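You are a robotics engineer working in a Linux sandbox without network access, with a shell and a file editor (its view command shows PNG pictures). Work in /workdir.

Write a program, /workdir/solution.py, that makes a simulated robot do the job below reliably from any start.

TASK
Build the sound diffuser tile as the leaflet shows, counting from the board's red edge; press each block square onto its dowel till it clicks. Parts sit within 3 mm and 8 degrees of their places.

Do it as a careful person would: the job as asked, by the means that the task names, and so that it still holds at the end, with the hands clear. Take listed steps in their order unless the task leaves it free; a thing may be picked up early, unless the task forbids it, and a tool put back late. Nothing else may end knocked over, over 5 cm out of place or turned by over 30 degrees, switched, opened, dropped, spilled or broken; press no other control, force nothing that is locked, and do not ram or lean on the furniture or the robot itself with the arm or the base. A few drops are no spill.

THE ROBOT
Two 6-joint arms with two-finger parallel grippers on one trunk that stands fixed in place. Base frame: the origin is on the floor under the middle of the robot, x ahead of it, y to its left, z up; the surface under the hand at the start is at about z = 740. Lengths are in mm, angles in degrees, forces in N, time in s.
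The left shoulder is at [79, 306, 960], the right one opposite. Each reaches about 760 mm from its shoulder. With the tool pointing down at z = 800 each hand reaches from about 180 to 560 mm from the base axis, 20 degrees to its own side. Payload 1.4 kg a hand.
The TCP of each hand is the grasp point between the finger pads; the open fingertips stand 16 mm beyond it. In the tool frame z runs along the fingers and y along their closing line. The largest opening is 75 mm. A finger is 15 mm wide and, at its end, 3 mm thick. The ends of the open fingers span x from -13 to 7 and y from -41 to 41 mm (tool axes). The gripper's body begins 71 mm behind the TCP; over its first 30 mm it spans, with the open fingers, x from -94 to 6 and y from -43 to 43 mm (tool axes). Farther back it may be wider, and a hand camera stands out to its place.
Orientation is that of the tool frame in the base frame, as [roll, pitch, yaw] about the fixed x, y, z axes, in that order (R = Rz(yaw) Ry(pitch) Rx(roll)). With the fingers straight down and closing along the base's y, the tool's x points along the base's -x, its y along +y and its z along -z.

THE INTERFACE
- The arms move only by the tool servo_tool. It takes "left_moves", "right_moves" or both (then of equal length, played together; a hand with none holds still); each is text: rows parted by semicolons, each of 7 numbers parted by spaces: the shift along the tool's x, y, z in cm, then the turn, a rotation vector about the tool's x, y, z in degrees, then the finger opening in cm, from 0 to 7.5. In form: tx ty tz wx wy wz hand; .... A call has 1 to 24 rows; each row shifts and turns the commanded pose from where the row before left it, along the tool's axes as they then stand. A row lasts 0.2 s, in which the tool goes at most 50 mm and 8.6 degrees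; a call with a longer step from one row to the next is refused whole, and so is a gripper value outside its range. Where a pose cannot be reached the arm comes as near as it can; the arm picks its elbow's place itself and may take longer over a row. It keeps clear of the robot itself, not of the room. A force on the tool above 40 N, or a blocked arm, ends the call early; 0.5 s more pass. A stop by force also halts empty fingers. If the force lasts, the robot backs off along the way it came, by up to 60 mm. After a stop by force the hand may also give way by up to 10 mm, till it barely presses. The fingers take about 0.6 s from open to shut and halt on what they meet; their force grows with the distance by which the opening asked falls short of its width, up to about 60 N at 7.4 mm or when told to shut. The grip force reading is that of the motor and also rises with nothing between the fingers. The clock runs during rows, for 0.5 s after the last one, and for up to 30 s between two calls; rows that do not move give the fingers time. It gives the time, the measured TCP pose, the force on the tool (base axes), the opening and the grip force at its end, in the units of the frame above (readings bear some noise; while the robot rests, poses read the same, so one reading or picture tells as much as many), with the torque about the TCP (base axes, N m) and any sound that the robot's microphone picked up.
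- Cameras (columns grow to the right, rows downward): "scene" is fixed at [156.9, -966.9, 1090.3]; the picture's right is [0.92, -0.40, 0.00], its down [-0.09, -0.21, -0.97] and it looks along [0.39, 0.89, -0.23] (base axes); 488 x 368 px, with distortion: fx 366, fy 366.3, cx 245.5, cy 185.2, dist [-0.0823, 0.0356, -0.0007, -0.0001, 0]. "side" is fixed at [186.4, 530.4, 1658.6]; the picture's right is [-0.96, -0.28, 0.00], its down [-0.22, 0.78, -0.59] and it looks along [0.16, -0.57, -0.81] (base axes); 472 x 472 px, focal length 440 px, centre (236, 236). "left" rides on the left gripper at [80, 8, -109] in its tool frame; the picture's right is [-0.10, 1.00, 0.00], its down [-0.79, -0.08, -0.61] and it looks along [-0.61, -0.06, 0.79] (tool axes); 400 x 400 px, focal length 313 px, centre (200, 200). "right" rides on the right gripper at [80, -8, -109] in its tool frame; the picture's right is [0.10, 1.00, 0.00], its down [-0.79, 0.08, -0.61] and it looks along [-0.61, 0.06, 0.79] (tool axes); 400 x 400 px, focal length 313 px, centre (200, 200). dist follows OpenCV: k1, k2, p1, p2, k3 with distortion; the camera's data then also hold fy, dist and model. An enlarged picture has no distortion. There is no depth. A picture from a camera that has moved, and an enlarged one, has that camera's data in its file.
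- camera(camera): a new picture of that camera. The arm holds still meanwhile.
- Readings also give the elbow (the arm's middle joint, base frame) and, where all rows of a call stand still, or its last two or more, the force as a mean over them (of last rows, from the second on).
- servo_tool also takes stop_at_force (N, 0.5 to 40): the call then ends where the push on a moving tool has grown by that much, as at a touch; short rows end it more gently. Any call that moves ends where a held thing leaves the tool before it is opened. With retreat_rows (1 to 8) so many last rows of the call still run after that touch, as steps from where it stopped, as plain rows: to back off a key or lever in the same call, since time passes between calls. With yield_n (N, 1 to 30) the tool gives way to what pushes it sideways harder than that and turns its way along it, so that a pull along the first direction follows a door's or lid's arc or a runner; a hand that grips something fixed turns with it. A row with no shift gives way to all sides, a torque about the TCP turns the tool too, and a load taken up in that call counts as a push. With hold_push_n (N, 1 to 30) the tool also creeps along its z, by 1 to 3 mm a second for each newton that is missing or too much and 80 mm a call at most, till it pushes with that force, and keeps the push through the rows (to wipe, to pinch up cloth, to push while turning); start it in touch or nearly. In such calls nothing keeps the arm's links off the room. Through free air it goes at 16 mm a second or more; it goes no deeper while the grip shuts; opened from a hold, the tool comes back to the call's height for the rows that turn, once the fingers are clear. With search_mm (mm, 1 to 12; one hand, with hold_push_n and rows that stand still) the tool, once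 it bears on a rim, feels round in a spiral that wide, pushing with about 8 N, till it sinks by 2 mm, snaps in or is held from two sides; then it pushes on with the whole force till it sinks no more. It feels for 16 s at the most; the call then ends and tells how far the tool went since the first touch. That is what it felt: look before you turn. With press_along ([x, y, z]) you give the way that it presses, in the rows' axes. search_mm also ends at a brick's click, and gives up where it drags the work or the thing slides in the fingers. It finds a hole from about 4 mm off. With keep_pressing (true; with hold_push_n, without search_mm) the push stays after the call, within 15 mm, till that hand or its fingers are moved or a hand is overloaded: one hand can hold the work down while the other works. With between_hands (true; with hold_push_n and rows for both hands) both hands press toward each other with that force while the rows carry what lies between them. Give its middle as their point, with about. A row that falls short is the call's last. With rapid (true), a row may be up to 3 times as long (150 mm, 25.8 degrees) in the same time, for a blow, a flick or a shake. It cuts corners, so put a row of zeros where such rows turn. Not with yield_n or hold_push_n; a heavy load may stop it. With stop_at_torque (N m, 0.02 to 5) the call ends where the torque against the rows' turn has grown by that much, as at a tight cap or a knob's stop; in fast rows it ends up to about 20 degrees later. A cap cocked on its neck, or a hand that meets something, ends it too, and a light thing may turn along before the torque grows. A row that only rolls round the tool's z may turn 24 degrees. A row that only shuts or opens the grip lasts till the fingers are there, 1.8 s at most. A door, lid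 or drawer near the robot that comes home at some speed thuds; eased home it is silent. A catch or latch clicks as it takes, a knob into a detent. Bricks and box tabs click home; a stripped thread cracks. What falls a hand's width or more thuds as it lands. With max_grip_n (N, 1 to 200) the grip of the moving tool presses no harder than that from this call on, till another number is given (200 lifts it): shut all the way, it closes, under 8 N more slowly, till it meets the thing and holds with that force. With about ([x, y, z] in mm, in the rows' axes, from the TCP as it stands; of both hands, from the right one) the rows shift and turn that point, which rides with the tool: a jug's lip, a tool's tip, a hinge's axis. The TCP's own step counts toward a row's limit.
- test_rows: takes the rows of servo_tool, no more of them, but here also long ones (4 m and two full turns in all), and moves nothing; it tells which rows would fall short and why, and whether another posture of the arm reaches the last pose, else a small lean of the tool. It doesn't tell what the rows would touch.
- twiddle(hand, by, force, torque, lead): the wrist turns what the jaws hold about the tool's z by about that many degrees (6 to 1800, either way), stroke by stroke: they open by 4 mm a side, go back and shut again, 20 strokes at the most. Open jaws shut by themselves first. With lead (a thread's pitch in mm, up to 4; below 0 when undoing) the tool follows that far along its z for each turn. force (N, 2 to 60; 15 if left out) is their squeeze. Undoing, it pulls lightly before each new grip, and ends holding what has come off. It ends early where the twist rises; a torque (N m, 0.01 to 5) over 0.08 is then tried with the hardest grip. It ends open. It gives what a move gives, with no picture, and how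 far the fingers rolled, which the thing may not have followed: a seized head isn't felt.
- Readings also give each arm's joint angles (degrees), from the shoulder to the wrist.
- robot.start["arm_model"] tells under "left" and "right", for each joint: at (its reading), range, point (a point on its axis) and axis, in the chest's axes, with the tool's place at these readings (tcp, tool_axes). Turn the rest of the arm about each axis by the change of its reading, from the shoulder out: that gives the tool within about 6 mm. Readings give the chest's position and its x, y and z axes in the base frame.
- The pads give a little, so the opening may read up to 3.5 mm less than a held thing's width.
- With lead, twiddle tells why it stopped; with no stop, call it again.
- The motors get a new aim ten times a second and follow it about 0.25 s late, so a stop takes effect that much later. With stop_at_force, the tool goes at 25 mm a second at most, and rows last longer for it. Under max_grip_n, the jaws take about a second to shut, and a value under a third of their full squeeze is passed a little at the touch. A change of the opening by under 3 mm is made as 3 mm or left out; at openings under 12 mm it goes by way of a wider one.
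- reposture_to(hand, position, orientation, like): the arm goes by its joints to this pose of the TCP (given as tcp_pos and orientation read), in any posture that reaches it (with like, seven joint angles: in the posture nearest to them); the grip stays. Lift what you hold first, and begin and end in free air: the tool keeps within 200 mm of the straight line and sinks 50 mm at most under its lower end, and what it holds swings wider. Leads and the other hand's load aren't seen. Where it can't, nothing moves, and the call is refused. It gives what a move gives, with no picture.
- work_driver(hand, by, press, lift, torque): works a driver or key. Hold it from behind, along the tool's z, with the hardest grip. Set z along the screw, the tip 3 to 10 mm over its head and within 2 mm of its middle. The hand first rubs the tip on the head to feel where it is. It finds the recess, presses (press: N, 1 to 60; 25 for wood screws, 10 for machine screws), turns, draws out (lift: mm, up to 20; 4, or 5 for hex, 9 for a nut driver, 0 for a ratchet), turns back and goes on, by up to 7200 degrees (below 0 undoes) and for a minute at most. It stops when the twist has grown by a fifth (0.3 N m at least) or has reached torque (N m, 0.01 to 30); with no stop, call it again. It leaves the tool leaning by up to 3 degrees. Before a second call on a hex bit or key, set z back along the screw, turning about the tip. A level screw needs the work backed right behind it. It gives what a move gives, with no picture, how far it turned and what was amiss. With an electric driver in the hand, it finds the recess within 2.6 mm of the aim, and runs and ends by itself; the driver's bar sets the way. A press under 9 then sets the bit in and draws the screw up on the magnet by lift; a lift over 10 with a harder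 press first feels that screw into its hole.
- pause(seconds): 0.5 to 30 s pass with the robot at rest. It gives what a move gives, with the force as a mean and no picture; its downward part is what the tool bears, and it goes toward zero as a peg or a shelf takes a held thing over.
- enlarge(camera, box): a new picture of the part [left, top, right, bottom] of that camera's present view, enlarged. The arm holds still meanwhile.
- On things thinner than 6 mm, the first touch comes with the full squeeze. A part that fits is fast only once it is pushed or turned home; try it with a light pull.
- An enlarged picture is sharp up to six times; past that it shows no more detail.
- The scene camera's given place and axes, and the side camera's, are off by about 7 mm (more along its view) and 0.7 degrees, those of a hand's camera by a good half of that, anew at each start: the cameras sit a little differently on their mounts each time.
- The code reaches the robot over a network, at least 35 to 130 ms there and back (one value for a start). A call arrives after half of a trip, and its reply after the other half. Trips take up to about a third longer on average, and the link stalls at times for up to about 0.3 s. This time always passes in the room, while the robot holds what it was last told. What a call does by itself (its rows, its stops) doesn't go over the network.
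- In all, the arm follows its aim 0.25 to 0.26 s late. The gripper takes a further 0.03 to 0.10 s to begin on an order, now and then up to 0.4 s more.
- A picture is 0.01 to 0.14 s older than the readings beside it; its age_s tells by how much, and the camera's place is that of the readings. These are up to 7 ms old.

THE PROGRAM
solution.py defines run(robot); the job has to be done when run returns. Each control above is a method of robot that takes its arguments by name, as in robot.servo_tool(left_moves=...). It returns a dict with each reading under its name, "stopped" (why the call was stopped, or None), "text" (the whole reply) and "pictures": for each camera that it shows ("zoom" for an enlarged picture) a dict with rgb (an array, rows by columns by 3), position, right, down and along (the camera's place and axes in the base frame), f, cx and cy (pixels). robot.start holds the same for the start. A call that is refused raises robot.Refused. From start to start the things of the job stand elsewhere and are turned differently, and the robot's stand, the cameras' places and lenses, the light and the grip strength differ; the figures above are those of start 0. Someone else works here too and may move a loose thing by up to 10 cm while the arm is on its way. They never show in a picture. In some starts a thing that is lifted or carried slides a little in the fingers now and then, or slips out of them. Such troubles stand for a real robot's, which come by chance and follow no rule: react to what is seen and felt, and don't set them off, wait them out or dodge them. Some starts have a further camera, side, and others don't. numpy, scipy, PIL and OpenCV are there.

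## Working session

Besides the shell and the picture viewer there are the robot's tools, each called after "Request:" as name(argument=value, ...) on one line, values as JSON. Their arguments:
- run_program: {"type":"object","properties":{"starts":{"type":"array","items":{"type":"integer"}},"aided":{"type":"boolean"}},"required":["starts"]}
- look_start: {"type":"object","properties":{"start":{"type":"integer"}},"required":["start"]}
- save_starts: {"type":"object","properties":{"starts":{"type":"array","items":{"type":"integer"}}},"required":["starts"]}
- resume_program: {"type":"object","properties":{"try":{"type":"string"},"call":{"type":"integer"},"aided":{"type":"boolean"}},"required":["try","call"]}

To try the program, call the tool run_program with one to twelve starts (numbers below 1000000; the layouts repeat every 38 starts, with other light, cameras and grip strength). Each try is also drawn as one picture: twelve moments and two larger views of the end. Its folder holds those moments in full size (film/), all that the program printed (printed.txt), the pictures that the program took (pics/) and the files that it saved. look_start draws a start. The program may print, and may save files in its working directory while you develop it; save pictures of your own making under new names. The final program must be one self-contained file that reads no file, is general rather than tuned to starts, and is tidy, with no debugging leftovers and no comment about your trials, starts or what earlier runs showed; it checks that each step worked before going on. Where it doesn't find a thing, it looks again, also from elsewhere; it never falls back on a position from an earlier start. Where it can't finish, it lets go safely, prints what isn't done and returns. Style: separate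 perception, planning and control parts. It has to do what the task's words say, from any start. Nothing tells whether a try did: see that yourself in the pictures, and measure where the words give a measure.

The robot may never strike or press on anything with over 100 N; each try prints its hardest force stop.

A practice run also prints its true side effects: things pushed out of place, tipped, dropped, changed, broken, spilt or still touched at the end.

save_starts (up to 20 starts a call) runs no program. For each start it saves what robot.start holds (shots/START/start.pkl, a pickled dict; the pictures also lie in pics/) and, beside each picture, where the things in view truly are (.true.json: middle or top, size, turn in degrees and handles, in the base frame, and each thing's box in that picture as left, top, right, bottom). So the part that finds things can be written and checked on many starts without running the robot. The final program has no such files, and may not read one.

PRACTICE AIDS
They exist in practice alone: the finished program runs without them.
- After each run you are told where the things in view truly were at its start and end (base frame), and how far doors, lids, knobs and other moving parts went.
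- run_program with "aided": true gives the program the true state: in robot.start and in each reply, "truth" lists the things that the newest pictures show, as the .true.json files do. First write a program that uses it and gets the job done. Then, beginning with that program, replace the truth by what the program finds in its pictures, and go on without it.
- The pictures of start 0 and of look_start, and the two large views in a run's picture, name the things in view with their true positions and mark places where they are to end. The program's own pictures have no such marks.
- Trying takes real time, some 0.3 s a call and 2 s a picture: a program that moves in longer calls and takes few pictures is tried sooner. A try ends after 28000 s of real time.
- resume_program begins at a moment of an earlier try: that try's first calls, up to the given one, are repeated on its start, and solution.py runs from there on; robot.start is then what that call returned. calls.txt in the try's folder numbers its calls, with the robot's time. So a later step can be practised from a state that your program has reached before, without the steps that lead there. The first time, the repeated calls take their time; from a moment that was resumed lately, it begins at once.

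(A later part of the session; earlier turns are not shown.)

Request:
run_program(starts=[16,17,35,44,47,57,63,49,52,43,117,122], aided=true)

```text
start 16: the program ran to its end; ended at 960 s after 517 calls; force stops 0; side effects: none; picture: runs/032_start16/film.png
truly, at the start (base frame, mm): dowel board middle [365.0, -24.0, 756.0], turned -91.0 degrees; purple block middle [356.0, 190.0, 780.0], turned -159.0 degrees; beige block middle [212.0, 53.0, 755.0], turned 27.0 degrees; grey block middle [440.0, -234.0, 792.0], turned 40.0 degrees; orange block middle [346.0, -191.0, 767.0], turned -157.0 degrees; beige block middle [276.0, -180.0, 755.0], turned 174.0 degrees; grey block middle [481.0, 245.0, 792.0], turned -23.0 degrees; orange block middle [239.0, 246.0, 767.0], turned 106.0 degrees; purple block middle [308.0, -346.0, 780.0], turned -10.0 degrees; orange block middle [451.0, 183.0, 767.0], turned 166.0 degrees; purple block middle [450.0, 120.0, 780.0], turned -95.0 degrees; beige block middle [224.0, -246.0, 755.0], turned 118.0 degrees; grey block middle [493.0, -337.0, 792.0], turned -24.0 degrees; orange block middle [322.0, -280.0, 767.0], turned -45.0 degrees; beige block middle [339.0, 125.0, 755.0], turned -75.0 degrees; grey block middle [375.0, 259.0, 792.0], turned 86.0 degrees
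truly, at the end (base frame, mm): dowel board middle [364.0, -24.0, 756.0], turned -91.0 degrees; purple block middle [344.0, -44.0, 800.0], turned -91.0 degrees; beige block middle [304.0, -43.0, 775.0], turned 89.0 degrees; grey block middle [424.0, -46.0, 813.0], turned -1.0 degrees; orange block middle [423.0, -86.0, 788.0], turned 89.0 degrees; beige block middle [386.0, 35.0, 775.0], turned -92.0 degrees; grey block middle [306.0, 37.0, 813.0], turned -91.0 degrees; orange block middle [346.0, 36.0, 788.0], turned 179.0 degrees; purple block middle [383.0, -85.0, 800.0], turned 88.0 degrees; orange block middle [305.0, -3.0, 788.0], turned 178.0 degrees; purple block middle [425.0, 34.0, 800.0], turned 179.0 degrees; beige block middle [343.0, -84.0, 775.0], turned 178.0 degrees; grey block middle [385.0, -5.0, 813.0], turned -2.0 degrees; orange block middle [384.0, -45.0, 788.0], turned -1.0 degrees; beige block middle [425.0, -6.0, 775.0], turned -92.0 degrees; grey block middle [303.0, -83.0, 813.0], turned -2.0 degrees
The tile is built: every block clicked onto its dowel.

start 17: the program ran to its end; ended at 987 s after 521 calls; force stops 0; side effects: none; picture: runs/032_start17/film.png
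truly, at the start (base frame, mm): dowel board middle [468.0, 11.0, 756.0], turned -88.0 degrees; purple block middle [314.0, 22.0, 780.0], turned 90.0 degrees; beige block middle [559.0, 277.0, 755.0], turned -57.0 degrees; grey block middle [485.0, -171.0, 792.0], turned -121.0 degrees; orange block middle [408.0, -169.0, 767.0], turned 124.0 degrees; beige block middle [385.0, -272.0, 755.0], turned 175.0 degrees; grey block middle [455.0, 231.0, 792.0], turned -119.0 degrees; orange block middle [509.0, 164.0, 767.0], turned 116.0 degrees; purple block middle [531.0, -320.0, 780.0], turned 170.0 degrees; orange block middle [385.0, 219.0, 767.0], turned 48.0 degrees; purple block middle [660.0, 281.0, 780.0], turned -47.0 degrees; beige block middle [319.0, -254.0, 755.0], turned -95.0 degrees; grey block middle [463.0, -237.0, 792.0], turned -114.0 degrees; orange block middle [315.0, -44.0, 767.0], turned 142.0 degrees; beige block middle [315.0, 129.0, 755.0], turned -20.0 degrees; grey block middle [347.0, 288.0, 792.0], turned 0.0 degrees
truly, at the end (base frame, mm): dowel board middle [466.0, 9.0, 756.0], turned -89.0 degrees; purple block middle [525.0, 70.0, 800.0], turned 91.0 degrees; beige block middle [525.0, 30.0, 775.0], turned 1.0 degrees; grey block middle [526.0, -10.0, 813.0], turned -178.0 degrees; orange block middle [527.0, -50.0, 788.0], turned -178.0 degrees; beige block middle [447.0, -51.0, 775.0], turned -89.0 degrees; grey block middle [485.0, 29.0, 813.0], turned 91.0 degrees; orange block middle [486.0, -11.0, 788.0], turned -179.0 degrees; purple block middle [487.0, -51.0, 800.0], turned -89.0 degrees; orange block middle [405.0, 28.0, 788.0], turned 91.0 degrees; purple block middle [446.0, -11.0, 800.0], turned 1.0 degrees;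 beige block middle [406.0, -12.0, 775.0], turned -90.0 degrees; grey block middle [405.0, 68.0, 813.0], turned -179.0 degrees; orange block middle [445.0, 69.0, 788.0], turned -89.0 degrees; beige block middle [485.0, 69.0, 775.0], turned 1.0 degrees; grey block middle [407.0, -52.0, 813.0], turned -90.0 degrees
The tile is built: every block clicked onto its dowel.

start 35: the program ran to its end; ended at 1230 s after 625 calls; force stops 0; side effects: none; picture: runs/032_start35/film.png
truly, at the start (base frame, mm): dowel board middle [376.0, -43.0, 756.0], turned -88.0 degrees; purple block middle [441.0, 197.0, 780.0], turned -166.0 degrees; beige block middle [206.0, 185.0, 755.0], turned -74.0 degrees; grey block middle [551.0, -216.0, 792.0], turned -60.0 degrees; orange block middle [221.0, -280.0, 767.0], turned 80.0 degrees; beige block middle [413.0, -331.0, 755.0], turned 47.0 degrees; grey block middle [316.0, 101.0, 792.0], turned -99.0 degrees; orange block middle [237.0, 246.0, 767.0], turned 104.0 degrees; purple block middle [243.0, -213.0, 780.0], turned -41.0 degrees; orange block middle [297.0, 171.0, 767.0], turned 148.0 degrees; purple block middle [429.0, 111.0, 780.0], turned 17.0 degrees; beige block middle [301.0, -324.0, 755.0], turned 98.0 degrees; grey block middle [483.0, -310.0, 792.0], turned 49.0 degrees; orange block middle [195.0, 80.0, 767.0], turned -8.0 degrees; beige block middle [423.0, -219.0, 755.0], turned 99.0 degrees; grey block middle [316.0, 267.0, 792.0], turned -168.0 degrees
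truly, at the end (base frame, mm): dowel board middle [376.0, -43.0, 756.0], turned -88.0 degrees; purple block middle [433.0, 19.0, 800.0], turned 93.0 degrees; beige block middle [316.0, -65.0, 775.0], turned -88.0 degrees; grey block middle [318.0, -105.0, 813.0], turned 3.0 degrees; orange block middle [315.0, -25.0, 788.0], turned 91.0 degrees; beige block middle [358.0, -104.0, 775.0], turned 93.0 degrees; grey block middle [313.0, 14.0, 813.0], turned -178.0 degrees; orange block middle [438.0, -101.0, 788.0], turned -177.0 degrees; purple block middle [398.0, -102.0, 800.0], turned 3.0 degrees; orange block middle [396.0, -62.0, 788.0], turned -178.0 degrees; purple block middle [356.0, -64.0, 800.0], turned 2.0 degrees; beige block middle [393.0, 18.0, 775.0], turned 92.0 degrees; grey block middle [395.0, -22.0, 813.0], turned 92.0 degrees; orange block middle [353.0, 16.0, 788.0], turned 2.0 degrees; beige block middle [435.0, -21.0, 775.0], turned -177.0 degrees; grey block middle [436.0, -61.0, 813.0], turned -177.0 degrees
The tile is built: every block clicked onto its dowel.

start 44: the program ran to its end; ended at 987 s after 527 calls; force stops 0; side effects: none; picture: runs/032_start44/film.png
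truly, at the start (base frame, mm): dowel board middle [415.0, -40.0, 756.0], turned -90.0 degrees; purple block middle [434.0, 207.0, 780.0], turned 28.0 degrees; beige block middle [295.0, 272.0, 755.0], turned -150.0 degrees; grey block middle [301.0, -203.0, 792.0], turned -85.0 degrees; orange block middle [291.0, -261.0, 767.0], turned -176.0 degrees; beige block middle [425.0, -222.0, 755.0], turned -170.0 degrees; grey block middle [327.0, 181.0, 792.0], turned -172.0 degrees; orange block middle [280.0, 102.0, 767.0], turned 160.0 degrees; purple block middle [438.0, -293.0, 780.0], turned -178.0 degrees; orange block middle [354.0, 106.0, 767.0], turned 80.0 degrees; purple block middle [454.0, 112.0, 780.0], turned -62.0 degrees; beige block middle [494.0, -224.0, 755.0], turned -153.0 degrees; grey block middle [274.0, -371.0, 792.0], turned -85.0 degrees; orange block middle [353.0, -281.0, 767.0], turned 16.0 degrees; beige block middle [257.0, -50.0, 755.0], turned 1.0 degrees; grey block middle [517.0, 235.0, 792.0], turned 116.0 degrees
truly, at the end (base frame, mm): dowel board middle [415.0, -41.0, 756.0], turned -90.0 degrees; purple block middle [475.0, 19.0, 800.0], turned -90.0 degrees; beige block middle [355.0, -61.0, 775.0], turned -91.0 degrees; grey block middle [475.0, -61.0, 813.0], turned -90.0 degrees; orange block middle [435.0, -61.0, 788.0], turned 0.0 degrees; beige block middle [394.0, -101.0, 775.0], turned 180.0 degrees; grey block middle [354.0, -101.0, 813.0], turned 89.0 degrees; orange block middle [474.0, -101.0, 788.0], turned 90.0 degrees; purple block middle [434.0, -101.0, 800.0], turned -90.0 degrees; orange block middle [395.0, 19.0, 788.0], turned 180.0 degrees; purple block middle [395.0, -61.0, 800.0], turned 0.0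 degrees; beige block middle [435.0, 19.0, 775.0], turned -90.0 degrees; grey block middle [435.0, -21.0, 813.0], turned -90.0 degrees; orange block middle [355.0, -21.0, 788.0], turned 90.0 degrees; beige block middle [475.0, -21.0, 775.0], turned 0.0 degrees; grey block middle [355.0, 19.0, 813.0], turned 90.0 degrees
The tile is built: every block clicked onto its dowel.

start 47: the program ran to its end; ended at 1225 s after 637 calls; force stops 0; side effects: none; picture: runs/032_start47/film.png
truly, at the start (base frame, mm): dowel board middle [510.0, -122.0, 756.0], turned -88.0 degrees; purple block middle [525.0, 128.0, 780.0], turned -110.0 degrees; beige block middle [352.0, 48.0, 755.0], turned 105.0 degrees; grey block middle [509.0, -403.0, 792.0], turned -162.0 degrees; orange block middle [393.0, -407.0, 767.0], turned -125.0 degrees; beige block middle [501.0, -324.0, 755.0], turned -161.0 degrees; grey block middle [410.0, 106.0, 792.0], turned 2.0 degrees; orange block middle [428.0, 166.0, 767.0], turned -13.0 degrees; purple block middle [433.0, -283.0, 780.0], turned -52.0 degrees; orange block middle [364.0, -80.0, 767.0], turned 155.0 degrees; purple block middle [578.0, 58.0, 780.0], turned 87.0 degrees; beige block middle [363.0, -252.0, 755.0], turned 63.0 degrees; grey block middle [581.0, -415.0, 792.0], turned 26.0 degrees; orange block middle [576.0, -338.0, 767.0], turned -44.0 degrees; beige block middle [501.0, 48.0, 755.0], turned 121.0 degrees; grey block middle [622.0, 138.0, 792.0], turned -150.0 degrees
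truly, at the end (base frame, mm): dowel board middle [509.0, -122.0, 756.0], turned -88.0 degrees; purple block middle [532.0, -181.0, 800.0], turned -88.0 degrees; beige block middle [492.0, -183.0, 775.0], turned -178.0 degrees; grey block middle [447.0, -65.0, 813.0], turned -88.0 degrees; orange block middle [530.0, -141.0, 788.0], turned 92.0 degrees; beige block middle [450.0, -145.0, 775.0], turned -88.0 degrees; grey block middle [570.0, -140.0, 813.0], turned 3.0 degrees; orange block middle [487.0, -63.0, 788.0], turned 92.0 degrees; purple block middle [567.0, -60.0, 800.0], turned 2.0 degrees; orange block middle [572.0, -180.0, 788.0], turned 92.0 degrees; purple block middle [490.0, -143.0, 800.0], turned -178.0 degrees; beige block middle [568.0, -100.0, 775.0], turned 92.0 degrees; grey block middle [528.0, -101.0, 813.0], turned 1.0 degrees; orange block middle [448.0, -105.0, 788.0], turned 92.0 degrees; beige block middle [527.0, -62.0, 775.0], turned -178.0 degrees; grey block middle [452.0, -185.0, 813.0], turned -87.0 degrees
The tile is built: every block clicked onto its dowel.

start 57: the program ran to its end; ended at 1062 s after 572 calls; force stops 0; side effects: none; picture: runs/032_start57/film.png
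truly, at the start (base frame, mm): dowel board middle [515.0, -120.0, 756.0], turned -82.0 degrees; purple block middle [454.0, 116.0, 780.0], turned -62.0 degrees; beige block middle [359.0, 45.0, 755.0], turned 58.0 degrees; grey block middle [436.0, -292.0, 792.0], turned 100.0 degrees; orange block middle [364.0, -160.0, 767.0], turned 10.0 degrees; beige block middle [513.0, -272.0, 755.0], turned -85.0 degrees; grey block middle [530.0, 114.0, 792.0], turned -113.0 degrees; orange block middle [544.0, 44.0, 767.0], turned 106.0 degrees; purple block middle [610.0, -381.0, 780.0], turned -15.0 degrees; orange block middle [442.0, 182.0, 767.0], turned -68.0 degrees; purple block middle [360.0, 161.0, 780.0], turned 105.0 degrees; beige block middle [378.0, -355.0, 755.0], turned 23.0 degrees; grey block middle [590.0, -311.0, 792.0], turned -28.0 degrees; orange block middle [446.0, -355.0, 767.0], turned -154.0 degrees; beige block middle [601.0, 201.0, 755.0], turned -31.0 degrees; grey block middle [357.0, -44.0, 792.0], turned -109.0 degrees
truly, at the end (base frame, mm): dowel board middle [515.0, -120.0, 756.0], turned -82.0 degrees; purple block middle [565.0, -52.0, 800.0], turned -82.0 degrees; beige block middle [571.0, -92.0, 775.0], turned 8.0 degrees; grey block middle [464.0, -188.0, 813.0], turned 8.0 degrees; orange block middle [583.0, -171.0, 788.0], turned 7.0 degrees; beige block middle [503.0, -182.0, 775.0], turned -173.0 degrees; grey block middle [447.0, -70.0, 813.0], turned -82.0 degrees; orange block middle [486.0, -64.0, 788.0], turned -172.0 degrees; purple block middle [498.0, -143.0, 800.0], turned 7.0 degrees; orange block middle [452.0, -109.0, 788.0], turned -82.0 degrees; purple block middle [543.0, -177.0, 800.0], turned -172.0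 degrees; beige block middle [526.0, -58.0, 775.0], turned 98.0 degrees; grey block middle [577.0, -131.0, 813.0], turned -82.0 degrees; orange block middle [537.0, -137.0, 788.0], turned 8.0 degrees; beige block middle [458.0, -149.0, 775.0], turned 8.0 degrees; grey block middle [531.0, -98.0, 813.0], turned -83.0 degrees
The tile is built: every block clicked onto its dowel.

start 63: the program ran to its end; ended at 1001 s after 524 calls; force stops 0; side effects: none; picture: runs/032_start63/film.png
truly, at the start (base frame, mm): dowel board middle [521.0, 52.0, 756.0], turned -91.0 degrees; purple block middle [631.0, 340.0, 780.0], turned 93.0 degrees; beige block middle [395.0, 241.0, 755.0], turned -75.0 degrees; grey block middle [580.0, -212.0, 792.0], turned -104.0 degrees; orange block middle [528.0, -128.0, 767.0], turned 131.0 degrees; beige block middle [362.0, 144.0, 755.0], turned -155.0 degrees; grey block middle [442.0, 322.0, 792.0], turned 156.0 degrees; orange block middle [353.0, 324.0, 767.0], turned 123.0 degrees; purple block middle [427.0, -137.0, 780.0], turned 97.0 degrees; orange block middle [517.0, 331.0, 767.0], turned 105.0 degrees; purple block middle [602.0, 213.0, 780.0], turned -8.0 degrees; beige block middle [352.0, -3.0, 755.0], turned -25.0 degrees; grey block middle [599.0, -129.0, 792.0], turned -6.0 degrees; orange block middle [480.0, -207.0, 767.0], turned -38.0 degrees; beige block middle [461.0, 226.0, 755.0], turned -3.0 degrees; grey block middle [537.0, 242.0, 792.0], turned -7.0 degrees
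truly, at the end (base frame, mm): dowel board middle [517.0, 53.0, 756.0], turned -90.0 degrees; purple block middle [577.0, 113.0, 800.0], turned 90.0 degrees; beige block middle [537.0, 113.0, 775.0], turned 90.0 degrees; grey block middle [457.0, -7.0, 813.0], turned 0.0 degrees; orange block middle [537.0, 33.0, 788.0], turned 91.0 degrees; beige block middle [497.0, -7.0, 775.0], turned 180.0 degrees; grey block middle [537.0, 73.0, 813.0], turned 180.0 degrees; orange block middle [577.0, -7.0, 788.0], turned 90.0 degrees; purple block middle [537.0, -7.0, 800.0], turned 180.0 degrees; orange block middle [497.0, 113.0, 788.0], turned 90.0 degrees; purple block middle [497.0, 33.0, 800.0], turned 0.0 degrees; beige block middle [457.0, 33.0, 775.0], turned 0.0 degrees; grey block middle [457.0, 113.0, 813.0], turned 90.0 degrees; orange block middle [457.0, 73.0, 788.0], turned 0.0 degrees; beige block middle [577.0, 73.0, 775.0], turned 0.0 degrees; grey block middle [577.0, 33.0, 813.0], turned 0.0 degrees
The tile is built: every block clicked onto its dowel.

start 49: the program ran to its end; ended at 1134 s after 616 calls; force stops 0; side effects: none; picture: runs/032_start49/film.png
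truly, at the start (base frame, mm): dowel board middle [458.0, -140.0, 756.0], turned 78.0 degrees; purple block middle [520.0, 47.0, 780.0], turned -126.0 degrees; beige block middle [285.0, -137.0, 755.0], turned 178.0 degrees; grey block middle [632.0, -410.0, 792.0], turned 149.0 degrees; orange block middle [318.0, -365.0, 767.0], turned -76.0 degrees; beige block middle [392.0, -402.0, 755.0], turned 5.0 degrees; grey block middle [372.0, 53.0, 792.0], turned 99.0 degrees; orange block middle [366.0, 141.0, 767.0], turned 112.0 degrees; purple block middle [449.0, -311.0, 780.0], turned -48.0 degrees; orange block middle [306.0, 29.0, 767.0], turned -115.0 degrees; purple block middle [434.0, 47.0, 780.0], turned -91.0 degrees; beige block middle [369.0, -297.0, 755.0], turned -91.0 degrees; grey block middle [466.0, -393.0, 792.0], turned -127.0 degrees; orange block middle [314.0, -466.0, 767.0], turned 7.0 degrees; beige block middle [701.0, 145.0, 755.0], turned -121.0 degrees; grey block middle [434.0, 106.0, 792.0], turned 76.0 degrees
truly, at the end (base frame, mm): dowel board middle [456.0, -141.0, 756.0], turned 78.0 degrees; purple block middle [385.0, -187.0, 800.0], turned -102.0 degrees; beige block middle [519.0, -134.0, 775.0], turned 167.0 degrees; grey block middle [433.0, -156.0, 813.0], turned -102.0 degrees; orange block middle [511.0, -173.0, 788.0], turned -12.0 degrees; beige block middle [424.0, -195.0, 775.0], turned 79.0 degrees; grey block middle [528.0, -95.0, 813.0], turned 77.0 degrees; orange block middle [463.0, -204.0, 788.0], turned -12.0 degrees; purple block middle [480.0, -126.0, 800.0], turned -12.0 degrees; orange block middle [411.0, -69.0, 788.0], turned 167.0 degrees; purple block middle [450.0, -78.0, 800.0], turned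 167.0 degrees; beige block middle [489.0, -86.0, 775.0], turned -12.0 degrees; grey block middle [502.0, -212.0, 813.0], turned -103.0 degrees; orange block middle [441.0, -117.0, 788.0], turned 79.0 degrees; beige block middle [394.0, -148.0, 775.0], turned -102.0 degrees; grey block middle [402.0, -108.0, 813.0], turned 78.0 degrees
The tile is built: every block clicked onto its dowel.

start 52: the program ran to its end; ended at 1090 s after 576 calls; force stops 0; side effects: none; picture: runs/032_start52/film.png
truly, at the start (base frame, mm): dowel board middle [471.0, -123.0, 756.0], turned -94.0 degrees; purple block middle [506.0, 35.0, 780.0], turned 147.0 degrees; beige block middle [360.0, 33.0, 755.0], turned 65.0 degrees; grey block middle [464.0, -386.0, 792.0], turned 90.0 degrees; orange block middle [299.0, -367.0, 767.0], turned -135.0 degrees; beige block middle [542.0, -441.0, 755.0], turned 77.0 degrees; grey block middle [337.0, 166.0, 792.0], turned 45.0 degrees; orange block middle [321.0, -82.0, 767.0], turned -154.0 degrees; purple block middle [332.0, -453.0, 780.0], turned -68.0 degrees; orange block middle [307.0, -148.0, 767.0], turned 76.0 degrees; purple block middle [528.0, 106.0, 780.0], turned 104.0 degrees; beige block middle [317.0, -259.0, 755.0], turned -83.0 degrees; grey block middle [470.0, -306.0, 792.0], turned -1.0 degrees; orange block middle [526.0, -337.0, 767.0], turned -95.0 degrees; beige block middle [408.0, 127.0, 755.0], turned 21.0 degrees; grey block middle [669.0, 134.0, 792.0], turned 34.0 degrees
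truly, at the end (base frame, mm): dowel board middle [472.0, -126.0, 756.0], turned -93.0 degrees; purple block middle [535.0, -70.0, 800.0], turned 177.0 degrees; beige block middle [533.0, -110.0, 775.0], turned 87.0 degrees; grey block middle [531.0, -150.0, 813.0], turned 86.0 degrees; orange block middle [413.0, -103.0, 788.0], turned -3.0 degrees; beige block middle [496.0, -67.0, 775.0], turned -94.0 degrees; grey block middle [416.0, -63.0, 813.0], turned -4.0 degrees; orange block middle [456.0, -65.0, 788.0], turned 176.0 degrees; purple block middle [489.0, -187.0, 800.0], turned -5.0 degrees; orange block middle [529.0, -190.0, 788.0], turned 87.0 degrees; purple block middle [451.0, -145.0, 800.0], turned 175.0 degrees; beige block middle [449.0, -185.0, 775.0], turned -4.0 degrees; grey block middle [493.0, -107.0, 813.0], turned 86.0 degrees; orange block middle [491.0, -147.0, 788.0], turned -4.0 degrees; beige block middle [411.0, -143.0, 775.0], turned -3.0 degrees; grey block middle [409.0, -183.0, 813.0], turned -4.0 degrees
The tile is built: every block clicked onto its dowel.

start 43: the program ran to its end; ended at 1033 s after 541 calls; force stops 0; side effects: none; picture: runs/032_start43/film.png
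truly, at the start (base frame, mm): dowel board middle [415.0, -90.0, 756.0], turned -90.0 degrees; purple block middle [476.0, 165.0, 780.0], turned -171.0 degrees; beige block middle [307.0, 65.0, 755.0], turned -66.0 degrees; grey block middle [267.0, -361.0, 792.0], turned -51.0 degrees; orange block middle [381.0, -365.0, 767.0], turned 148.0 degrees; beige block middle [263.0, -101.0, 755.0], turned -21.0 degrees; grey block middle [342.0, 163.0, 792.0], turned -57.0 degrees; orange block middle [369.0, 99.0, 767.0], turned -180.0 degrees; purple block middle [244.0, -236.0, 780.0], turned 125.0 degrees; orange block middle [238.0, 65.0, 767.0], turned 166.0 degrees; purple block middle [498.0, 73.0, 780.0], turned -83.0 degrees; beige block middle [277.0, -171.0, 755.0], turned -7.0 degrees; grey block middle [490.0, -297.0, 792.0], turned -25.0 degrees; orange block middle [349.0, -280.0, 767.0], turned 45.0 degrees; beige block middle [436.0, 92.0, 755.0], turned -88.0 degrees; grey block middle [555.0, 175.0, 792.0], turned 5.0 degrees
truly, at the end (base frame, mm): dowel board middle [415.0, -90.0, 756.0], turned -90.0 degrees; purple block middle [475.0, -30.0, 800.0], turned 90.0 degrees; beige block middle [355.0, -110.0, 775.0], turned 90.0 degrees; grey block middle [435.0, -70.0, 813.0], turned -1.0 degrees; orange block middle [435.0, -110.0, 788.0], turned -90.0 degrees; beige block middle [435.0, -30.0, 775.0], turned 0.0 degrees; grey block middle [354.0, -150.0, 813.0], turned 0.0 degrees; orange block middle [395.0, -30.0, 788.0], turned -91.0 degrees; purple block middle [434.0, -150.0, 800.0], turned 89.0 degrees; orange block middle [355.0, -70.0, 788.0], turned 89.0 degrees; purple block middle [395.0, -110.0, 800.0], turned 0.0 degrees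; beige block middle [475.0, -70.0, 775.0], turned -90.0 degrees; grey block middle [475.0, -110.0, 813.0], turned -1.0 degrees; orange block middle [474.0, -150.0, 788.0], turned 180.0 degrees; beige block middle [394.0, -150.0, 775.0], turned 0.0 degrees; grey block middle [355.0, -30.0, 813.0], turned -91.0 degrees
The tile is built: every block clicked onto its dowel.

start 117: the program ran to its end; ended at 955 s after 511 calls; force stops 0; side effects: none; picture: runs/032_start117/film.png
truly, at the start (base frame, mm): dowel board middle [393.0, -93.0, 756.0], turned -85.0 degrees; purple block middle [295.0, 64.0, 780.0], turned 39.0 degrees; beige block middle [524.0, 205.0, 755.0], turned 131.0 degrees; grey block middle [655.0, -381.0, 792.0], turned -168.0 degrees; orange block middle [379.0, -253.0, 767.0], turned -125.0 degrees; beige block middle [477.0, -248.0, 755.0], turned 135.0 degrees; grey block middle [460.0, 78.0, 792.0], turned -7.0 degrees; orange block middle [275.0, 173.0, 767.0], turned -132.0 degrees; purple block middle [266.0, -253.0, 780.0], turned -51.0 degrees; orange block middle [395.0, 57.0, 767.0], turned -109.0 degrees; purple block middle [351.0, 133.0, 780.0], turned 64.0 degrees; beige block middle [239.0, -129.0, 755.0], turned 91.0 degrees; grey block middle [470.0, -314.0, 792.0], turned 170.0 degrees; orange block middle [343.0, -341.0, 767.0], turned -135.0 degrees; beige block middle [243.0, -10.0, 755.0], turned -82.0 degrees; grey block middle [413.0, 233.0, 792.0], turned 45.0 degrees
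truly, at the end (base frame, mm): dowel board middle [393.0, -93.0, 756.0], turned -85.0 degrees; purple block middle [447.0, -28.0, 800.0], turned 95.0 degrees; beige block middle [378.0, -155.0, 775.0], turned 95.0 degrees; grey block middle [338.0, -158.0, 813.0], turned -85.0 degrees; orange block middle [458.0, -147.0, 788.0], turned -85.0 degrees; beige block middle [335.0, -119.0, 775.0], turned -176.0 degrees; grey block middle [411.0, -71.0, 813.0], turned 6.0 degrees; orange block middle [367.0, -35.0, 788.0], turned -175.0 degrees; purple block middle [418.0, -151.0, 800.0], turned -85.0 degrees; orange block middle [331.0, -79.0, 788.0], turned -85.0 degrees; purple block middle [374.0, -115.0, 800.0], turned 95.0 degrees; beige block middle [450.0, -68.0, 775.0], turned 95.0 degrees; grey block middle [454.0, -108.0, 813.0], turned -85.0 degrees; orange block middle [414.0, -111.0, 788.0], turned 5.0 degrees; beige block middle [407.0, -32.0, 775.0], turned -85.0 degrees; grey block middle [327.0, -39.0, 813.0], turned -85.0 degrees
The tile is built: every block clicked onto its dowel.

start 122: the program ran to its end; ended at 993 s after 524 calls; force stops 0; side effects: none; picture: runs/032_start122/film.png
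truly, at the start (base frame, mm): dowel board middle [472.0, -113.0, 756.0], turned -86.0 degrees; purple block middle [567.0, 182.0, 780.0], turned -85.0 degrees; beige block middle [338.0, 231.0, 755.0], turned -131.0 degrees; grey block middle [353.0, -361.0, 792.0], turned -46.0 degrees; orange block middle [314.0, -291.0, 767.0], turned 70.0 degrees; beige block middle [311.0, -167.0, 755.0], turned -36.0 degrees; grey block middle [438.0, 213.0, 792.0], turned -151.0 degrees; orange block middle [313.0, 155.0, 767.0], turned 55.0 degrees; purple block middle [510.0, -307.0, 780.0], turned 80.0 degrees; orange block middle [653.0, 183.0, 767.0], turned -13.0 degrees; purple block middle [423.0, 51.0, 780.0], turned -61.0 degrees; beige block middle [379.0, 118.0, 755.0], turned -77.0 degrees; grey block middle [676.0, -364.0, 792.0], turned 109.0 degrees; orange block middle [446.0, -303.0, 767.0], turned 8.0 degrees; beige block middle [519.0, 113.0, 755.0], turned -59.0 degrees; grey block middle [328.0, -83.0, 792.0], turned -82.0 degrees
truly, at the end (base frame, mm): dowel board middle [472.0, -113.0, 756.0], turned -86.0 degrees; purple block middle [527.0, -49.0, 800.0], turned 4.0 degrees; beige block middle [457.0, -175.0, 775.0], turned -85.0 degrees; grey block middle [533.0, -129.0, 813.0], turned -85.0 degrees; orange block middle [493.0, -132.0, 788.0], turned 94.0 degrees; beige block middle [487.0, -52.0, 775.0], turned 94.0 degrees; grey block middle [408.0, -58.0, 813.0], turned -176.0 degrees; orange block middle [536.0, -169.0, 788.0], turned 94.0 degrees; purple block middle [496.0, -172.0, 800.0], turned 94.0 degrees; orange block middle [411.0, -98.0, 788.0], turned 4.0 degrees; purple block middle [454.0, -135.0, 800.0], turned 93.0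 degrees; beige block middle [530.0, -89.0, 775.0], turned -86.0 degrees; grey block middle [417.0, -178.0, 813.0], turned -175.0 degrees; orange block middle [447.0, -55.0, 788.0], turned 4.0 degrees; beige block middle [414.0, -138.0, 775.0], turned -86.0 degrees; grey block middle [490.0, -92.0, 813.0], turned -86.0 degrees
The tile is built: every block clicked onto its dowel.
```

```bash
cd /workdir; cat /tmp/a.txt | awk '{printf "%s | ", $0}'; echo; for r in runs/032_*; do echo "== $r"; grep -E "SETBACK|MOVED|NOTE|!!|^load" $r/log.txt | cut -c1-170 | head -12; done
```

```text
0 20 *bL28 *oR61 *pL15 *gL22 *pR40 t61/16.8 | 1 16 *gR15 t33/4.6 | 2 16 *bL8 t29/3.8 | 3 15  t34/5.1 | 4 16 *pL22 t37/5.7 | 5 15  t55/9.7 | 6 15  t43/6.3 | 7 15  t166/20.8 | 8 16 *bL8 t106/18.0 | 9 18 *pL15 *pL28 *gL40 t50/11.1 | 10 15  t30/4.1 | 11 17 *bL45 *gR15 t30/3.4 | 12 15  t31/4.7 | 13 16 *gL50 t32/5.5 | 14 17 *pL15 *gL50 t40/16.0 | 15 17 *gR22 *pL28 t27/4.0 | 16 15  t25/3.6 | 17 15  t20/2.8 | 18 16 *pL22 t22/3.3 | 19 17 *oL54 *gR22 t27/5.6 | 20 18 *bL54 *oL15 *pL15 t42/10.3 | 21 15  t25/4.0 | 22 19 *oR8 *gL22 *bL34 *oL54 t34/6.8 | 23 17 *oR61 *pL50 t55/24.5 | 24 18 *oL15 *gR22 *bR50 t44/6.4 | 25 16 *gR34 t19/2.9 | 26 15  t18/2.5 | 27 16 *bL8 t28/4.3 | 28 16 *gL50 t38/13.6 | 29 15  t25/3.1 | 30 15  t22/4.6 | 31 16 *pR54 t33/7.1 | 32 16 *oL50 t28/6.2 | 33 16 *gR15 t28/3.7 | 34 15  t32/5.2 | 35 21 *gL40 *oL0 *oL8 *bL-10 *pL34 *oR-10 t58/12.2 | 36 16 *oR58 t41/13.6 | 37 16 *gL50 t34/14.8 | 
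== runs/032_start117
load 206 56 [ 1.  -0.1  3.   0.  -5.5  0.1]
== runs/032_start122
!! 457 864.0 None ["right hand out of reach, approached as far as the arm can: row 1 (row 1: the arm can't take that pose from this posture; short by 0.0 mm and 3.0 degre
== runs/032_start16
SETBACK 319.8 167 the orange block has slid in the fingers
load 227 31 [ 4.7  0.3 -0.3  0.6 -9.1  0.4]
load 220 151 [ 1.5  0.2 16.8 -1.1 -0.2  0.4]
== runs/032_start17
MOVED 85 189.5 beige block [341.0, -182.0, 755.0] -105.0 0
SETBACK 189.5 86 the beige block isn't under the fingers
MOVED 96 208.6 beige block [314.0, 128.0, 884.0] -20.0 1
MOVED 99 213.6 beige block [476.0, 64.0, 864.0] -88.0 2
SETBACK 213.6 100 the board isn't where it was
SETBACK 258.5 126 the beige block isn't where it was
MOVED 321 618.0 purple block [483.0, -116.0, 911.0] -90.0 9
MOVED 323 619.8 purple block [488.0, -55.0, 889.0] -89.0 1
MOVED 325 622.0 purple block [484.0, -52.0, 858.0] -88.0 1
MOVED 328 626.6 purple block [488.0, -53.0, 847.0] -88.0 1
MOVED 329 628.2 purple block [490.0, -51.0, 840.0] -88.0 0
MOVED 331 631.2 purple block [490.0, -49.0, 823.0] -88.0 1
== runs/032_start35
load 106 12 [ 0.3  0.2 -0.5 -0.1  0.2  0.1]
MOVED 311 641.5 orange block [225.0, 145.0, 767.0] 88.0 0
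SETBACK 641.5 312 the orange block isn't under the fingers
SETBACK 652.8 318 the orange block isn't where it was
MOVED 337 689.6 orange block [228.0, 198.0, 759.0] -75.0 90
!! 337 689.6 stopped in row 1 (left hand): the held thing left the tool; the commanded pose is now the measured one ['heard: thud', 'stopped in row 1 (left hand): the hel
SETBACK 690.3 338 the block slipped from the left hand
SETBACK 719.9 354 the orange block has its hole at the other end
load 165 140 [11.8  0.1 13.  -0.9 38.4  0.3]
load 275 12 [ 0.9 -0.1 -0.3 -0.2 -1.3 -0.2]
load 215 8 [ 0.7 -0.  -0.2 -0.4 -1.4 -0.5]
load 201 26 [  2.4  -0.6   3.4   2.3 -26.9   1.2]
== runs/032_start43
MOVED 63 136.2 beige block [254.0, -36.0, 755.0] -31.0 0
SETBACK 136.2 64 the beige block isn't under the fingers
SETBACK 147.4 70 the beige block isn't where it was
load 301 12 [ 0.5 -0.3 -0.6 -0.1 -0.2  0.3]
load 281 19 [-0.4  0.1  0.4 -0.3 -0.2 -0.4]
load 216 21 [ 0.2  0.1  0.1 -0.8 -1.1 -0.9]
== runs/032_start44
load 227 19 [  4.6   0.4   2.5  -4.4 -20.8  -2.2]
load 211 28 [  4.8   0.1   3.6  -0.7 -26.9  -0.4]
SETBACK 815.8 433 the grey block has slid in the fingers
load 344 146 [-6.1  0.2 -0.3  0.3 25.6  0.3]
== runs/032_start47
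load 101 28 [ 0.6 -0.1 -1.4 -0.  -1.5 -0.1]
MOVED 477 900.9 grey block [542.0, -467.0, 763.0] -135.0 93
!! 477 900.9 stopped in row 7 (right hand): the held thing left the tool; the commanded pose is now the measured one ['stopped in row 7 (right hand): the held thing left 
MOVED 478 901.6 grey block [536.0, -471.0, 759.0] -129.0 90
SETBACK 901.6 478 the block slipped from the right hand
load 349 24 [-1.   0.  -0.2 -0.1  1.2 -0.1]
MOVED 570 1095.5 grey block [359.0, -30.0, 759.0] 90.0 90
!! 570 1095.5 stopped in row 10 (left hand): the held thing left the tool; the commanded pose is now the measured one ['stopped in row 10 (left hand): the held thing left
SETBACK 1096.2 571 the block slipped from the left hand
== runs/032_start49
MOVED 249 472.3 orange block [311.0, 115.0, 767.0] 112.0 0
SETBACK 472.3 250 the orange block isn't under the fingers
SETBACK 487.8 258 the orange block isn't where it was
!! 324 607.5 None ["right hand out of reach, approached as far as the arm can: row 1 (row 1: the arm can't take that pose from this posture; short by 0.0 mm and 3.0 degre
MOVED 334 623.7 purple block [481.0, 6.0, 759.0] -42.0 90
!! 334 623.7 stopped in row 6 (right hand): the held thing left the tool; the commanded pose is now the measured one ['stopped in row 6 (right hand): the held thing left 
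SETBACK 624.5 335 the block slipped from the right hand
== runs/032_start52
load 185 135 [ 2.6  0.1 21.3 -0.6 -3.5 -0.2]
MOVED 273 511.4 purple block [514.0, 32.0, 780.0] 143.0 0
MOVED 297 553.2 dowel board [472.0, -126.0, 758.0] -94.0 1
MOVED 297 553.2 orange block [529.0, -189.0, 788.0] 87.0 1
MOVED 297 553.2 beige block [411.0, -142.0, 778.0] -3.0 1
load 212 60 [ 3.7  0.6  4.6  0.9 -4.3  0.1]
MOVED 478 888.6 beige block [449.0, -185.0, 777.0] -4.0 1
MOVED 566 1068.5 grey block [532.0, -150.0, 813.0] 85.0 1
MOVED 566 1068.5 orange block [414.0, -103.0, 789.0] -3.0 1
== runs/032_start57
!! 305 582.8 stopped in row 10 (left hand): the arm was blocked; the commanded pose is now the measured one ['stopped in row 10 (left hand): the arm was blocked; the comm
== runs/032_start63
!! 181 382.4 stopped in row 10 (left hand): the arm was blocked; the commanded pose is now the measured one ['stopped in row 10 (left hand): the arm was blocked; the comm
MOVED 212 436.4 beige block [578.0, 73.0, 775.0] 0.0 0
MOVED 236 479.2 dowel board [518.0, 54.0, 756.0] -90.0 0
!! 400 771.4 stopped in row 10 (left hand): the arm was blocked; the commanded pose is now the measured one ['stopped in row 10 (left hand): the arm was blocked; the comm
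MOVED 441 840.4 beige block [537.0, 113.0, 775.0] 90.0 0
!! 443 844.9 None ["left hand out of reach, approached as far as the arm can: row 1 (row 1: the arm can't take that pose from this posture; short by 0.0 mm and 4.0 degree
```

```bash
cd /workdir; grep -v "^   see\|^guess" runs/032_start35/log.txt | sed -n '/MOVED 311/,+32p' | cut -c1-170; echo ======; grep -v "^   see\|^guess" runs/032_start47/log.txt | grep -B6 -A16 "MOVED 477\|MOVED 570" | cut -c1-170; echo =====;  grep -v "^   see\|^guess" runs/032_start49/log.txt | grep -B5 -A14 "MOVED 334" | cut -c1-170
```

```text
MOVED 311 641.5 orange block [225.0, 145.0, 767.0] 88.0 0
   settle 0 [-1.2  0.   0.1] [ 0.4 -0.  -0. ]
SETBACK 641.5 312 the orange block isn't under the fingers
TRANSFER 644.4 314 orange block [235.  208.6] left [0.7 0. ] (3, 1) [-87.5   0. ]
SETBACK 652.8 318 the orange block isn't where it was
hole orange block 27.5 0.88 1.03 1.01 67
hole orange block 27.5 0.86 1.06 1.0 70
hole orange block 27.5 0.74 1.04 1.01 71
hole orange block 27.5 0.93 1.03 1.0 74
TRANSFER 669.0 328 orange block [223.9 144.9] left [-1.3  8. ] (3, 1) [-87.5   8. ]
hole orange block 27.5 0.83 1.12 1.0 50
   settle 0 [-1.9 -0.3  0.4] [ 0.6  0.1 -0.1]
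hole orange block 27.5 0.8 1.27 1.02 57
   settle 0 [-1.4 -0.5 -0.4] [0.4 0.1 0.1]
MOVED 337 689.6 orange block [228.0, 198.0, 759.0] -75.0 90
!! 337 689.6 stopped in row 1 (left hand): the held thing left the tool; the commanded pose is now the measured one ['heard: thud', 'stopped in row 1 (left hand): the hel
SETBACK 690.3 338 the block slipped from the left hand
TRANSFER 705.7 349 orange block [228.2 197.2] left [82.6  0. ] [264. 248.] [80.   1.8]
   settle 0 [ 0.3 -0.3  1.1] [-0.1  0.1 -0.3]
hole orange block 27.5 0.43 0.61 0.54 44
SETBACK 719.9 354 the orange block has its hole at the other end
TRANSFER 722.7 356 orange block [227.  198.7] left [-97.3  50. ] [314. 238.] [120.  -39.2]
hole orange block 27.5 0.64 1.21 1.0 28
   settle 0 [-0.4 -0.7  0.9] [ 0.1  0.2 -0.3]
hole orange block 27.5 0.91 1.16 1.01 24
   settle 0 [0.2 0.  0.9] [-0.1 -0.  -0.3]
load 165 140 [11.8  0.1 13.  -0.9 38.4  0.3]
SLID 99 368 [ 0.6 28.1 10.5] [39.8 -0.7 -0.7]
   destination tile 0 0.00
   settle 0 [-0.5 -0.9  0.5] [ 0.1  0.3 -0.2]
TRANSFER 764.7 373 orange block [314.5 237.2] left [59.6  8. ] (3, 1) [-87.5   8. ]
hole orange block 27.5 0.85 1.08 1.04 70
   settle 0 [ 0.9 -1.8  1. ] [-0.3  0.5 -0.3]
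======
   thread 4.0 [-1.6  0.5  1.8]
   pressed 21.0 True [0.0, 0.3, 19.9] [0.2 1.2 0.1]
   HOME
TRANSFER 884.1 467 grey block [ 509.4 -402.9] right [18.3 15. ] (3, 0) [92.1 15. ]
   settle 0 [-1.4 -4.3  2.2] [ 0.4  1.3 -0.7]
   settle 2 [-0.3 -1.6  1.9] [ 0.5  2.8 -2.5]
MOVED 477 900.9 grey block [542.0, -467.0, 763.0] -135.0 93
!! 477 900.9 stopped in row 7 (right hand): the held thing left the tool; the commanded pose is now the measured one ['stopped in row 7 (right hand): the held thing left 
MOVED 478 901.6 grey block [536.0, -471.0, 759.0] -129.0 90
SETBACK 901.6 478 the block slipped from the right hand
hole grey block -52.5 0.47 0.26 0.24 49
hole grey block -52.5 0.48 0.48 0.43 55
hole grey block -52.5 0.5 0.49 0.43 46
TRANSFER 916.1 489 grey block [ 536.  -472.4] right [-39.5  15. ] [372.  73.] [80.  14.8]
hole grey block -52.5 0.43 0.48 0.44 52
   settle 0 [ 1.9 -0.3  3.6] [-0.6  0.1 -1.1]
   settle 0 [0.7 0.7 1.8] [-0.2 -0.2 -0.5]
   destination tile 6 1.00
   settle 0 [-1.2 -1.1 -1. ] [0.4 0.3 0.3]
TRANSFER 956.0 504 grey block [371.4  72.1] left [-99.9  50. ] [362.  33.] [ 80. -40.]
hole grey block 52.5 0.7 1.17 1.04 39
   settle 0 [ 4.9  2.9 -0.1] [-1.5 -0.9  0. ]
hole grey block 52.5 0.87 1.17 1.0 34
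--
   HOME
TRANSFER 1057.8 553 grey block [624.  138.8] left [-60.6  40. ] [362.  33.] [-0. 40.]
   settle 1 [ 1.7  2.6 -3.3] [-1.5 -2.8  1.7]
   settle 3 [-0.6  1.4 -1. ] [-1.8 -4.1  2. ]
load 349 24 [-1.   0.  -0.2 -0.1  1.2 -0.1]
   destination tile 139 0.70
MOVED 570 1095.5 grey block [359.0, -30.0, 759.0] 90.0 90
!! 570 1095.5 stopped in row 10 (left hand): the held thing left the tool; the commanded pose is now the measured one ['stopped in row 10 (left hand): the held thing left
SETBACK 1096.2 571 the block slipped from the left hand
hole grey block 52.5 0.36 0.18 0.17 49
hole grey block 52.5 0.54 0.02 0.02 42
hole grey block 52.5 0.38 0.07 0.07 50
TRANSFER 1112.4 582 grey block [360.7 -29.9] right [90.4 50. ] [ 372. -297.] [100.  -40.5]
hole grey block 52.5 0.68 1.06 1.01 47
   settle 0 [-0.1  0.   1. ] [ 0.  -0.  -0.3]
   settle 0 [-1.   1.1  0.6] [ 0.3 -0.3 -0.2]
   destination tile 167 0.86
   settle 0 [-1.2  1.1 -2.5] [ 0.4 -0.3  0.7]
TRANSFER 1155.8 598 grey block [ 372.3 -296.4] right [-79.4  15. ] (3, 3) [-87.5  15. ]
hole grey block 52.5 0.71 1.09 1.03 66
   settle 0 [-1.5  1.4  0.5] [ 0.5 -0.4 -0.1]
hole grey block 52.5 0.69 1.04 0.98 33
   settle 0 [-0.4  0.9 -0.3] [ 0.1 -0.3  0.1]
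=====
!! 324 607.5 None ["right hand out of reach, approached as far as the arm can: row 1 (row 1: the arm can't take that pose from this posture; short by 0.0 mm and 3.0 degre
   HOME
TRANSFER 609.8 326 purple block [521.4  46.2] right [54.5 28. ] (1, 3) [-12.7  28. ]
   settle 0 [ 0.2 -0.2 -0.5] [-0.1  0.1  0.2]
   settle 0 [ 0.7 -1.2 -2.2] [-0.2  0.4  0.7]
MOVED 334 623.7 purple block [481.0, 6.0, 759.0] -42.0 90
!! 334 623.7 stopped in row 6 (right hand): the held thing left the tool; the commanded pose is now the measured one ['stopped in row 6 (right hand): the held thing left 
SETBACK 624.5 335 the block slipped from the right hand
hole purple block 40.0 0.39 1.22 0.96 65
TRANSFER 648.1 348 grey block [436.8 105.7] left [75.8 15. ] [535. 134.] [-0. 15.]
   settle 0 [-0.6  0.  -1.1] [ 0.2 -0.   0.3]
   settle 0 [-0.7 -0.6 -1.9] [0.2 0.2 0.6]
SLID 99 358 [ 0.1  2.4 -2.5] [ 2.1 -0.1  0.4]
   destination tile 53 0.77
   settle 0 [-1.2  0.9 -3. ] [ 0.4 -0.3  0.9]
TRANSFER 682.1 363 purple block [434.6  47.8] right [-1.6 22. ] [ 305. -276.] [90. 22.]
   settle 0 [-0.3  0.1  1.5] [ 0.1 -0.  -0.4]
   settle 0 [0.1 0.1 1.4] [-0.  -0.  -0.4]
   destination tile 203 0.72
   settle 0 [-0.3 -1.2 -0.1] [0.1 0.4 0. ]
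```

```bash
cd /workdir; sed -n '/MOVED 85 /,/SETBACK 258/p' runs/032_start17/log.txt | cut -c1-170; grep -B6 -A12 "MOVED 321" runs/032_start17/log.txt | cut -c1-170
```

```text
MOVED 85 189.5 beige block [341.0, -182.0, 755.0] -105.0 0
   settle 0 [ 0.6 -0.7 -0.1] [-0.2  0.2  0. ]
   see 32 call 86 BAD beige None [ 320.8 -253.4  755. ] 7695 0.02 58 0.05 ([385.0, -272.0, 755.0], 0)
SETBACK 189.5 86 the beige block isn't under the fingers
TRANSFER 192.9 88 beige block [315.1 130.3] right [70.3 28. ] (1, 0) [ 1.8 28. ]
   settle 0 [1.4 1.5 1.3] [-0.4 -0.4 -0.4]
   settle 0 [1.2 0.5 0.1] [-0.4 -0.1 -0. ]
MOVED 96 208.6 beige block [314.0, 128.0, 884.0] -20.0 1
   destination tile 342 0.86
MOVED 99 213.6 beige block [476.0, 64.0, 864.0] -88.0 2
   see 36 call 100 weak Board  [468.4  12.  750. ] 24489 1.00 223 0.11 ([467.0, 11.0, 756.0], 0)
   see 36 call 100 weak Leaflet  [688.6   2.7 872.6] 34371 1.00 29 0.41 None
   see 36 call 100 weak purple None [660.  283.7 780. ] 2583 0.72 25 0.32 ([660.0, 281.0, 780.0], 0)
   see 36 call 100 weak orange None [509.8 165.9 767.5] 6363 0.75 51 0.20 ([509.0, 164.0, 767.0], 0)
   see 36 call 100 weak beige (0, 1) [527.7  33.9 775. ] 4068 0.98 32 0.31 ([527.0, 32.0, 775.0], 0)
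   sight [-2.3 -1.4 99.2] tile 255 0.13
SETBACK 213.6 100 the board isn't where it was
   see 37 call 104 weak Board  [468.3  12.  750. ] 30816 0.93 332 0.14 ([467.0, 11.0, 756.0], 0)
   see 37 call 104 weak Leaflet  [689.    3.  872.6] 23274 1.00 35 0.00 None
   see 37 call 104 weak grey None [454.5 233.6 792.5] 6093 0.87 40 0.35 ([455.0, 231.0, 792.0], 0)
   see 37 call 104 weak purple None [660.  283.5 780. ] 1476 0.86 35 0.40 ([660.0, 281.0, 780.0], 0)
   see 37 call 104 weak orange None [509.8 165.9 767.5] 2817 0.73 28 0.18 ([509.0, 164.0, 767.0], 0)
   see 37 call 104 BAD beige (0, 1) [527.6  33.9 775. ] 1818 0.77 15 0.13 ([527.0, 32.0, 775.0], 0)
   destination tile 347 0.14
board right False 17001 0.99 278 0.96
   destination tile 351 0.87
   sight [-2.3 -1.4 63.5] tile 218 0.89
   sight [-0.6  1.5 35.8] tile 238 0.90
   settle 0 [-0.5 -0.7 -1.2] [0.2 0.2 0.4]
   gate [-2.2  0.  30. ] [ -2.   -0.5 -11.9]
   sight [-1.9  0.4 14.7] tile 251 0.90
   settle 1 [ 0.2 -0.2  0.8] [0.6 0.2 1. ]
   thread 4.0 [-1.3  0.2 -0.7]
   pressed 21.0 True [3.3, 3.0, 17.8] [-0.2  1.4  0.2]
   HOME
TRANSFER 249.3 122 beige block [ 320.8 -253.6] right [85.6 15. ] (2, 3) [92. 15.]
   see 42 call 124 BAD beige None [ 320.8 -253.6  755. ] 3087 0.00 35 0.00 ([385.0, -272.0, 755.0], 0)
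   see 43 call 126 BAD beige None [ 320.7 -253.6  755. ] 2637 0.00 32 0.00 ([385.0, -272.0, 755.0], 0)
SETBACK 258.5 126 the beige block isn't where it was
   thread 4.0 [ 0.6 -0.5  0.8]
   pressed 21.0 True [2.4, -1.6, 21.1] [-0.  -0.1 -0.4]
   HOME
TRANSFER 595.1 311 purple block [ 534.  -319.8] right [-9.9 15. ] (1, 3) [91.7 15. ]
   settle 0 [ 0.5  1.7 -0.3] [-0.2 -0.5  0.1]
   settle 0 [-0.1  1.9 -0.1] [ 0.  -0.6  0. ]
MOVED 321 618.0 purple block [483.0, -116.0, 911.0] -90.0 9
   destination tile 172 0.88
MOVED 323 619.8 purple block [488.0, -55.0, 889.0] -89.0 1
   sight [ 1.7 -6.3 87.7] tile 275 0.87
MOVED 325 622.0 purple block [484.0, -52.0, 858.0] -88.0 1
   sight [-4.9 -1.2 57.7] tile 292 0.90
   settle 1 [ 0.2  0.1 -1.5] [ 0.7 -0.4  1.9]
MOVED 328 626.6 purple block [488.0, -53.0, 847.0] -88.0 1
   gate [ 2.2 -2.2 55. ] [ 1.8  0.8 -8.7]
MOVED 329 628.2 purple block [490.0, -51.0, 840.0] -88.0 0
   sight [ 1.8 -0.3 38.7] tile 289 0.93
   settle 0 [ 0.6 -0.4  1.7] [ 0.6 -0.3  1.4]
MOVED 331 631.2 purple block [490.0, -49.0, 823.0] -88.0 1
```

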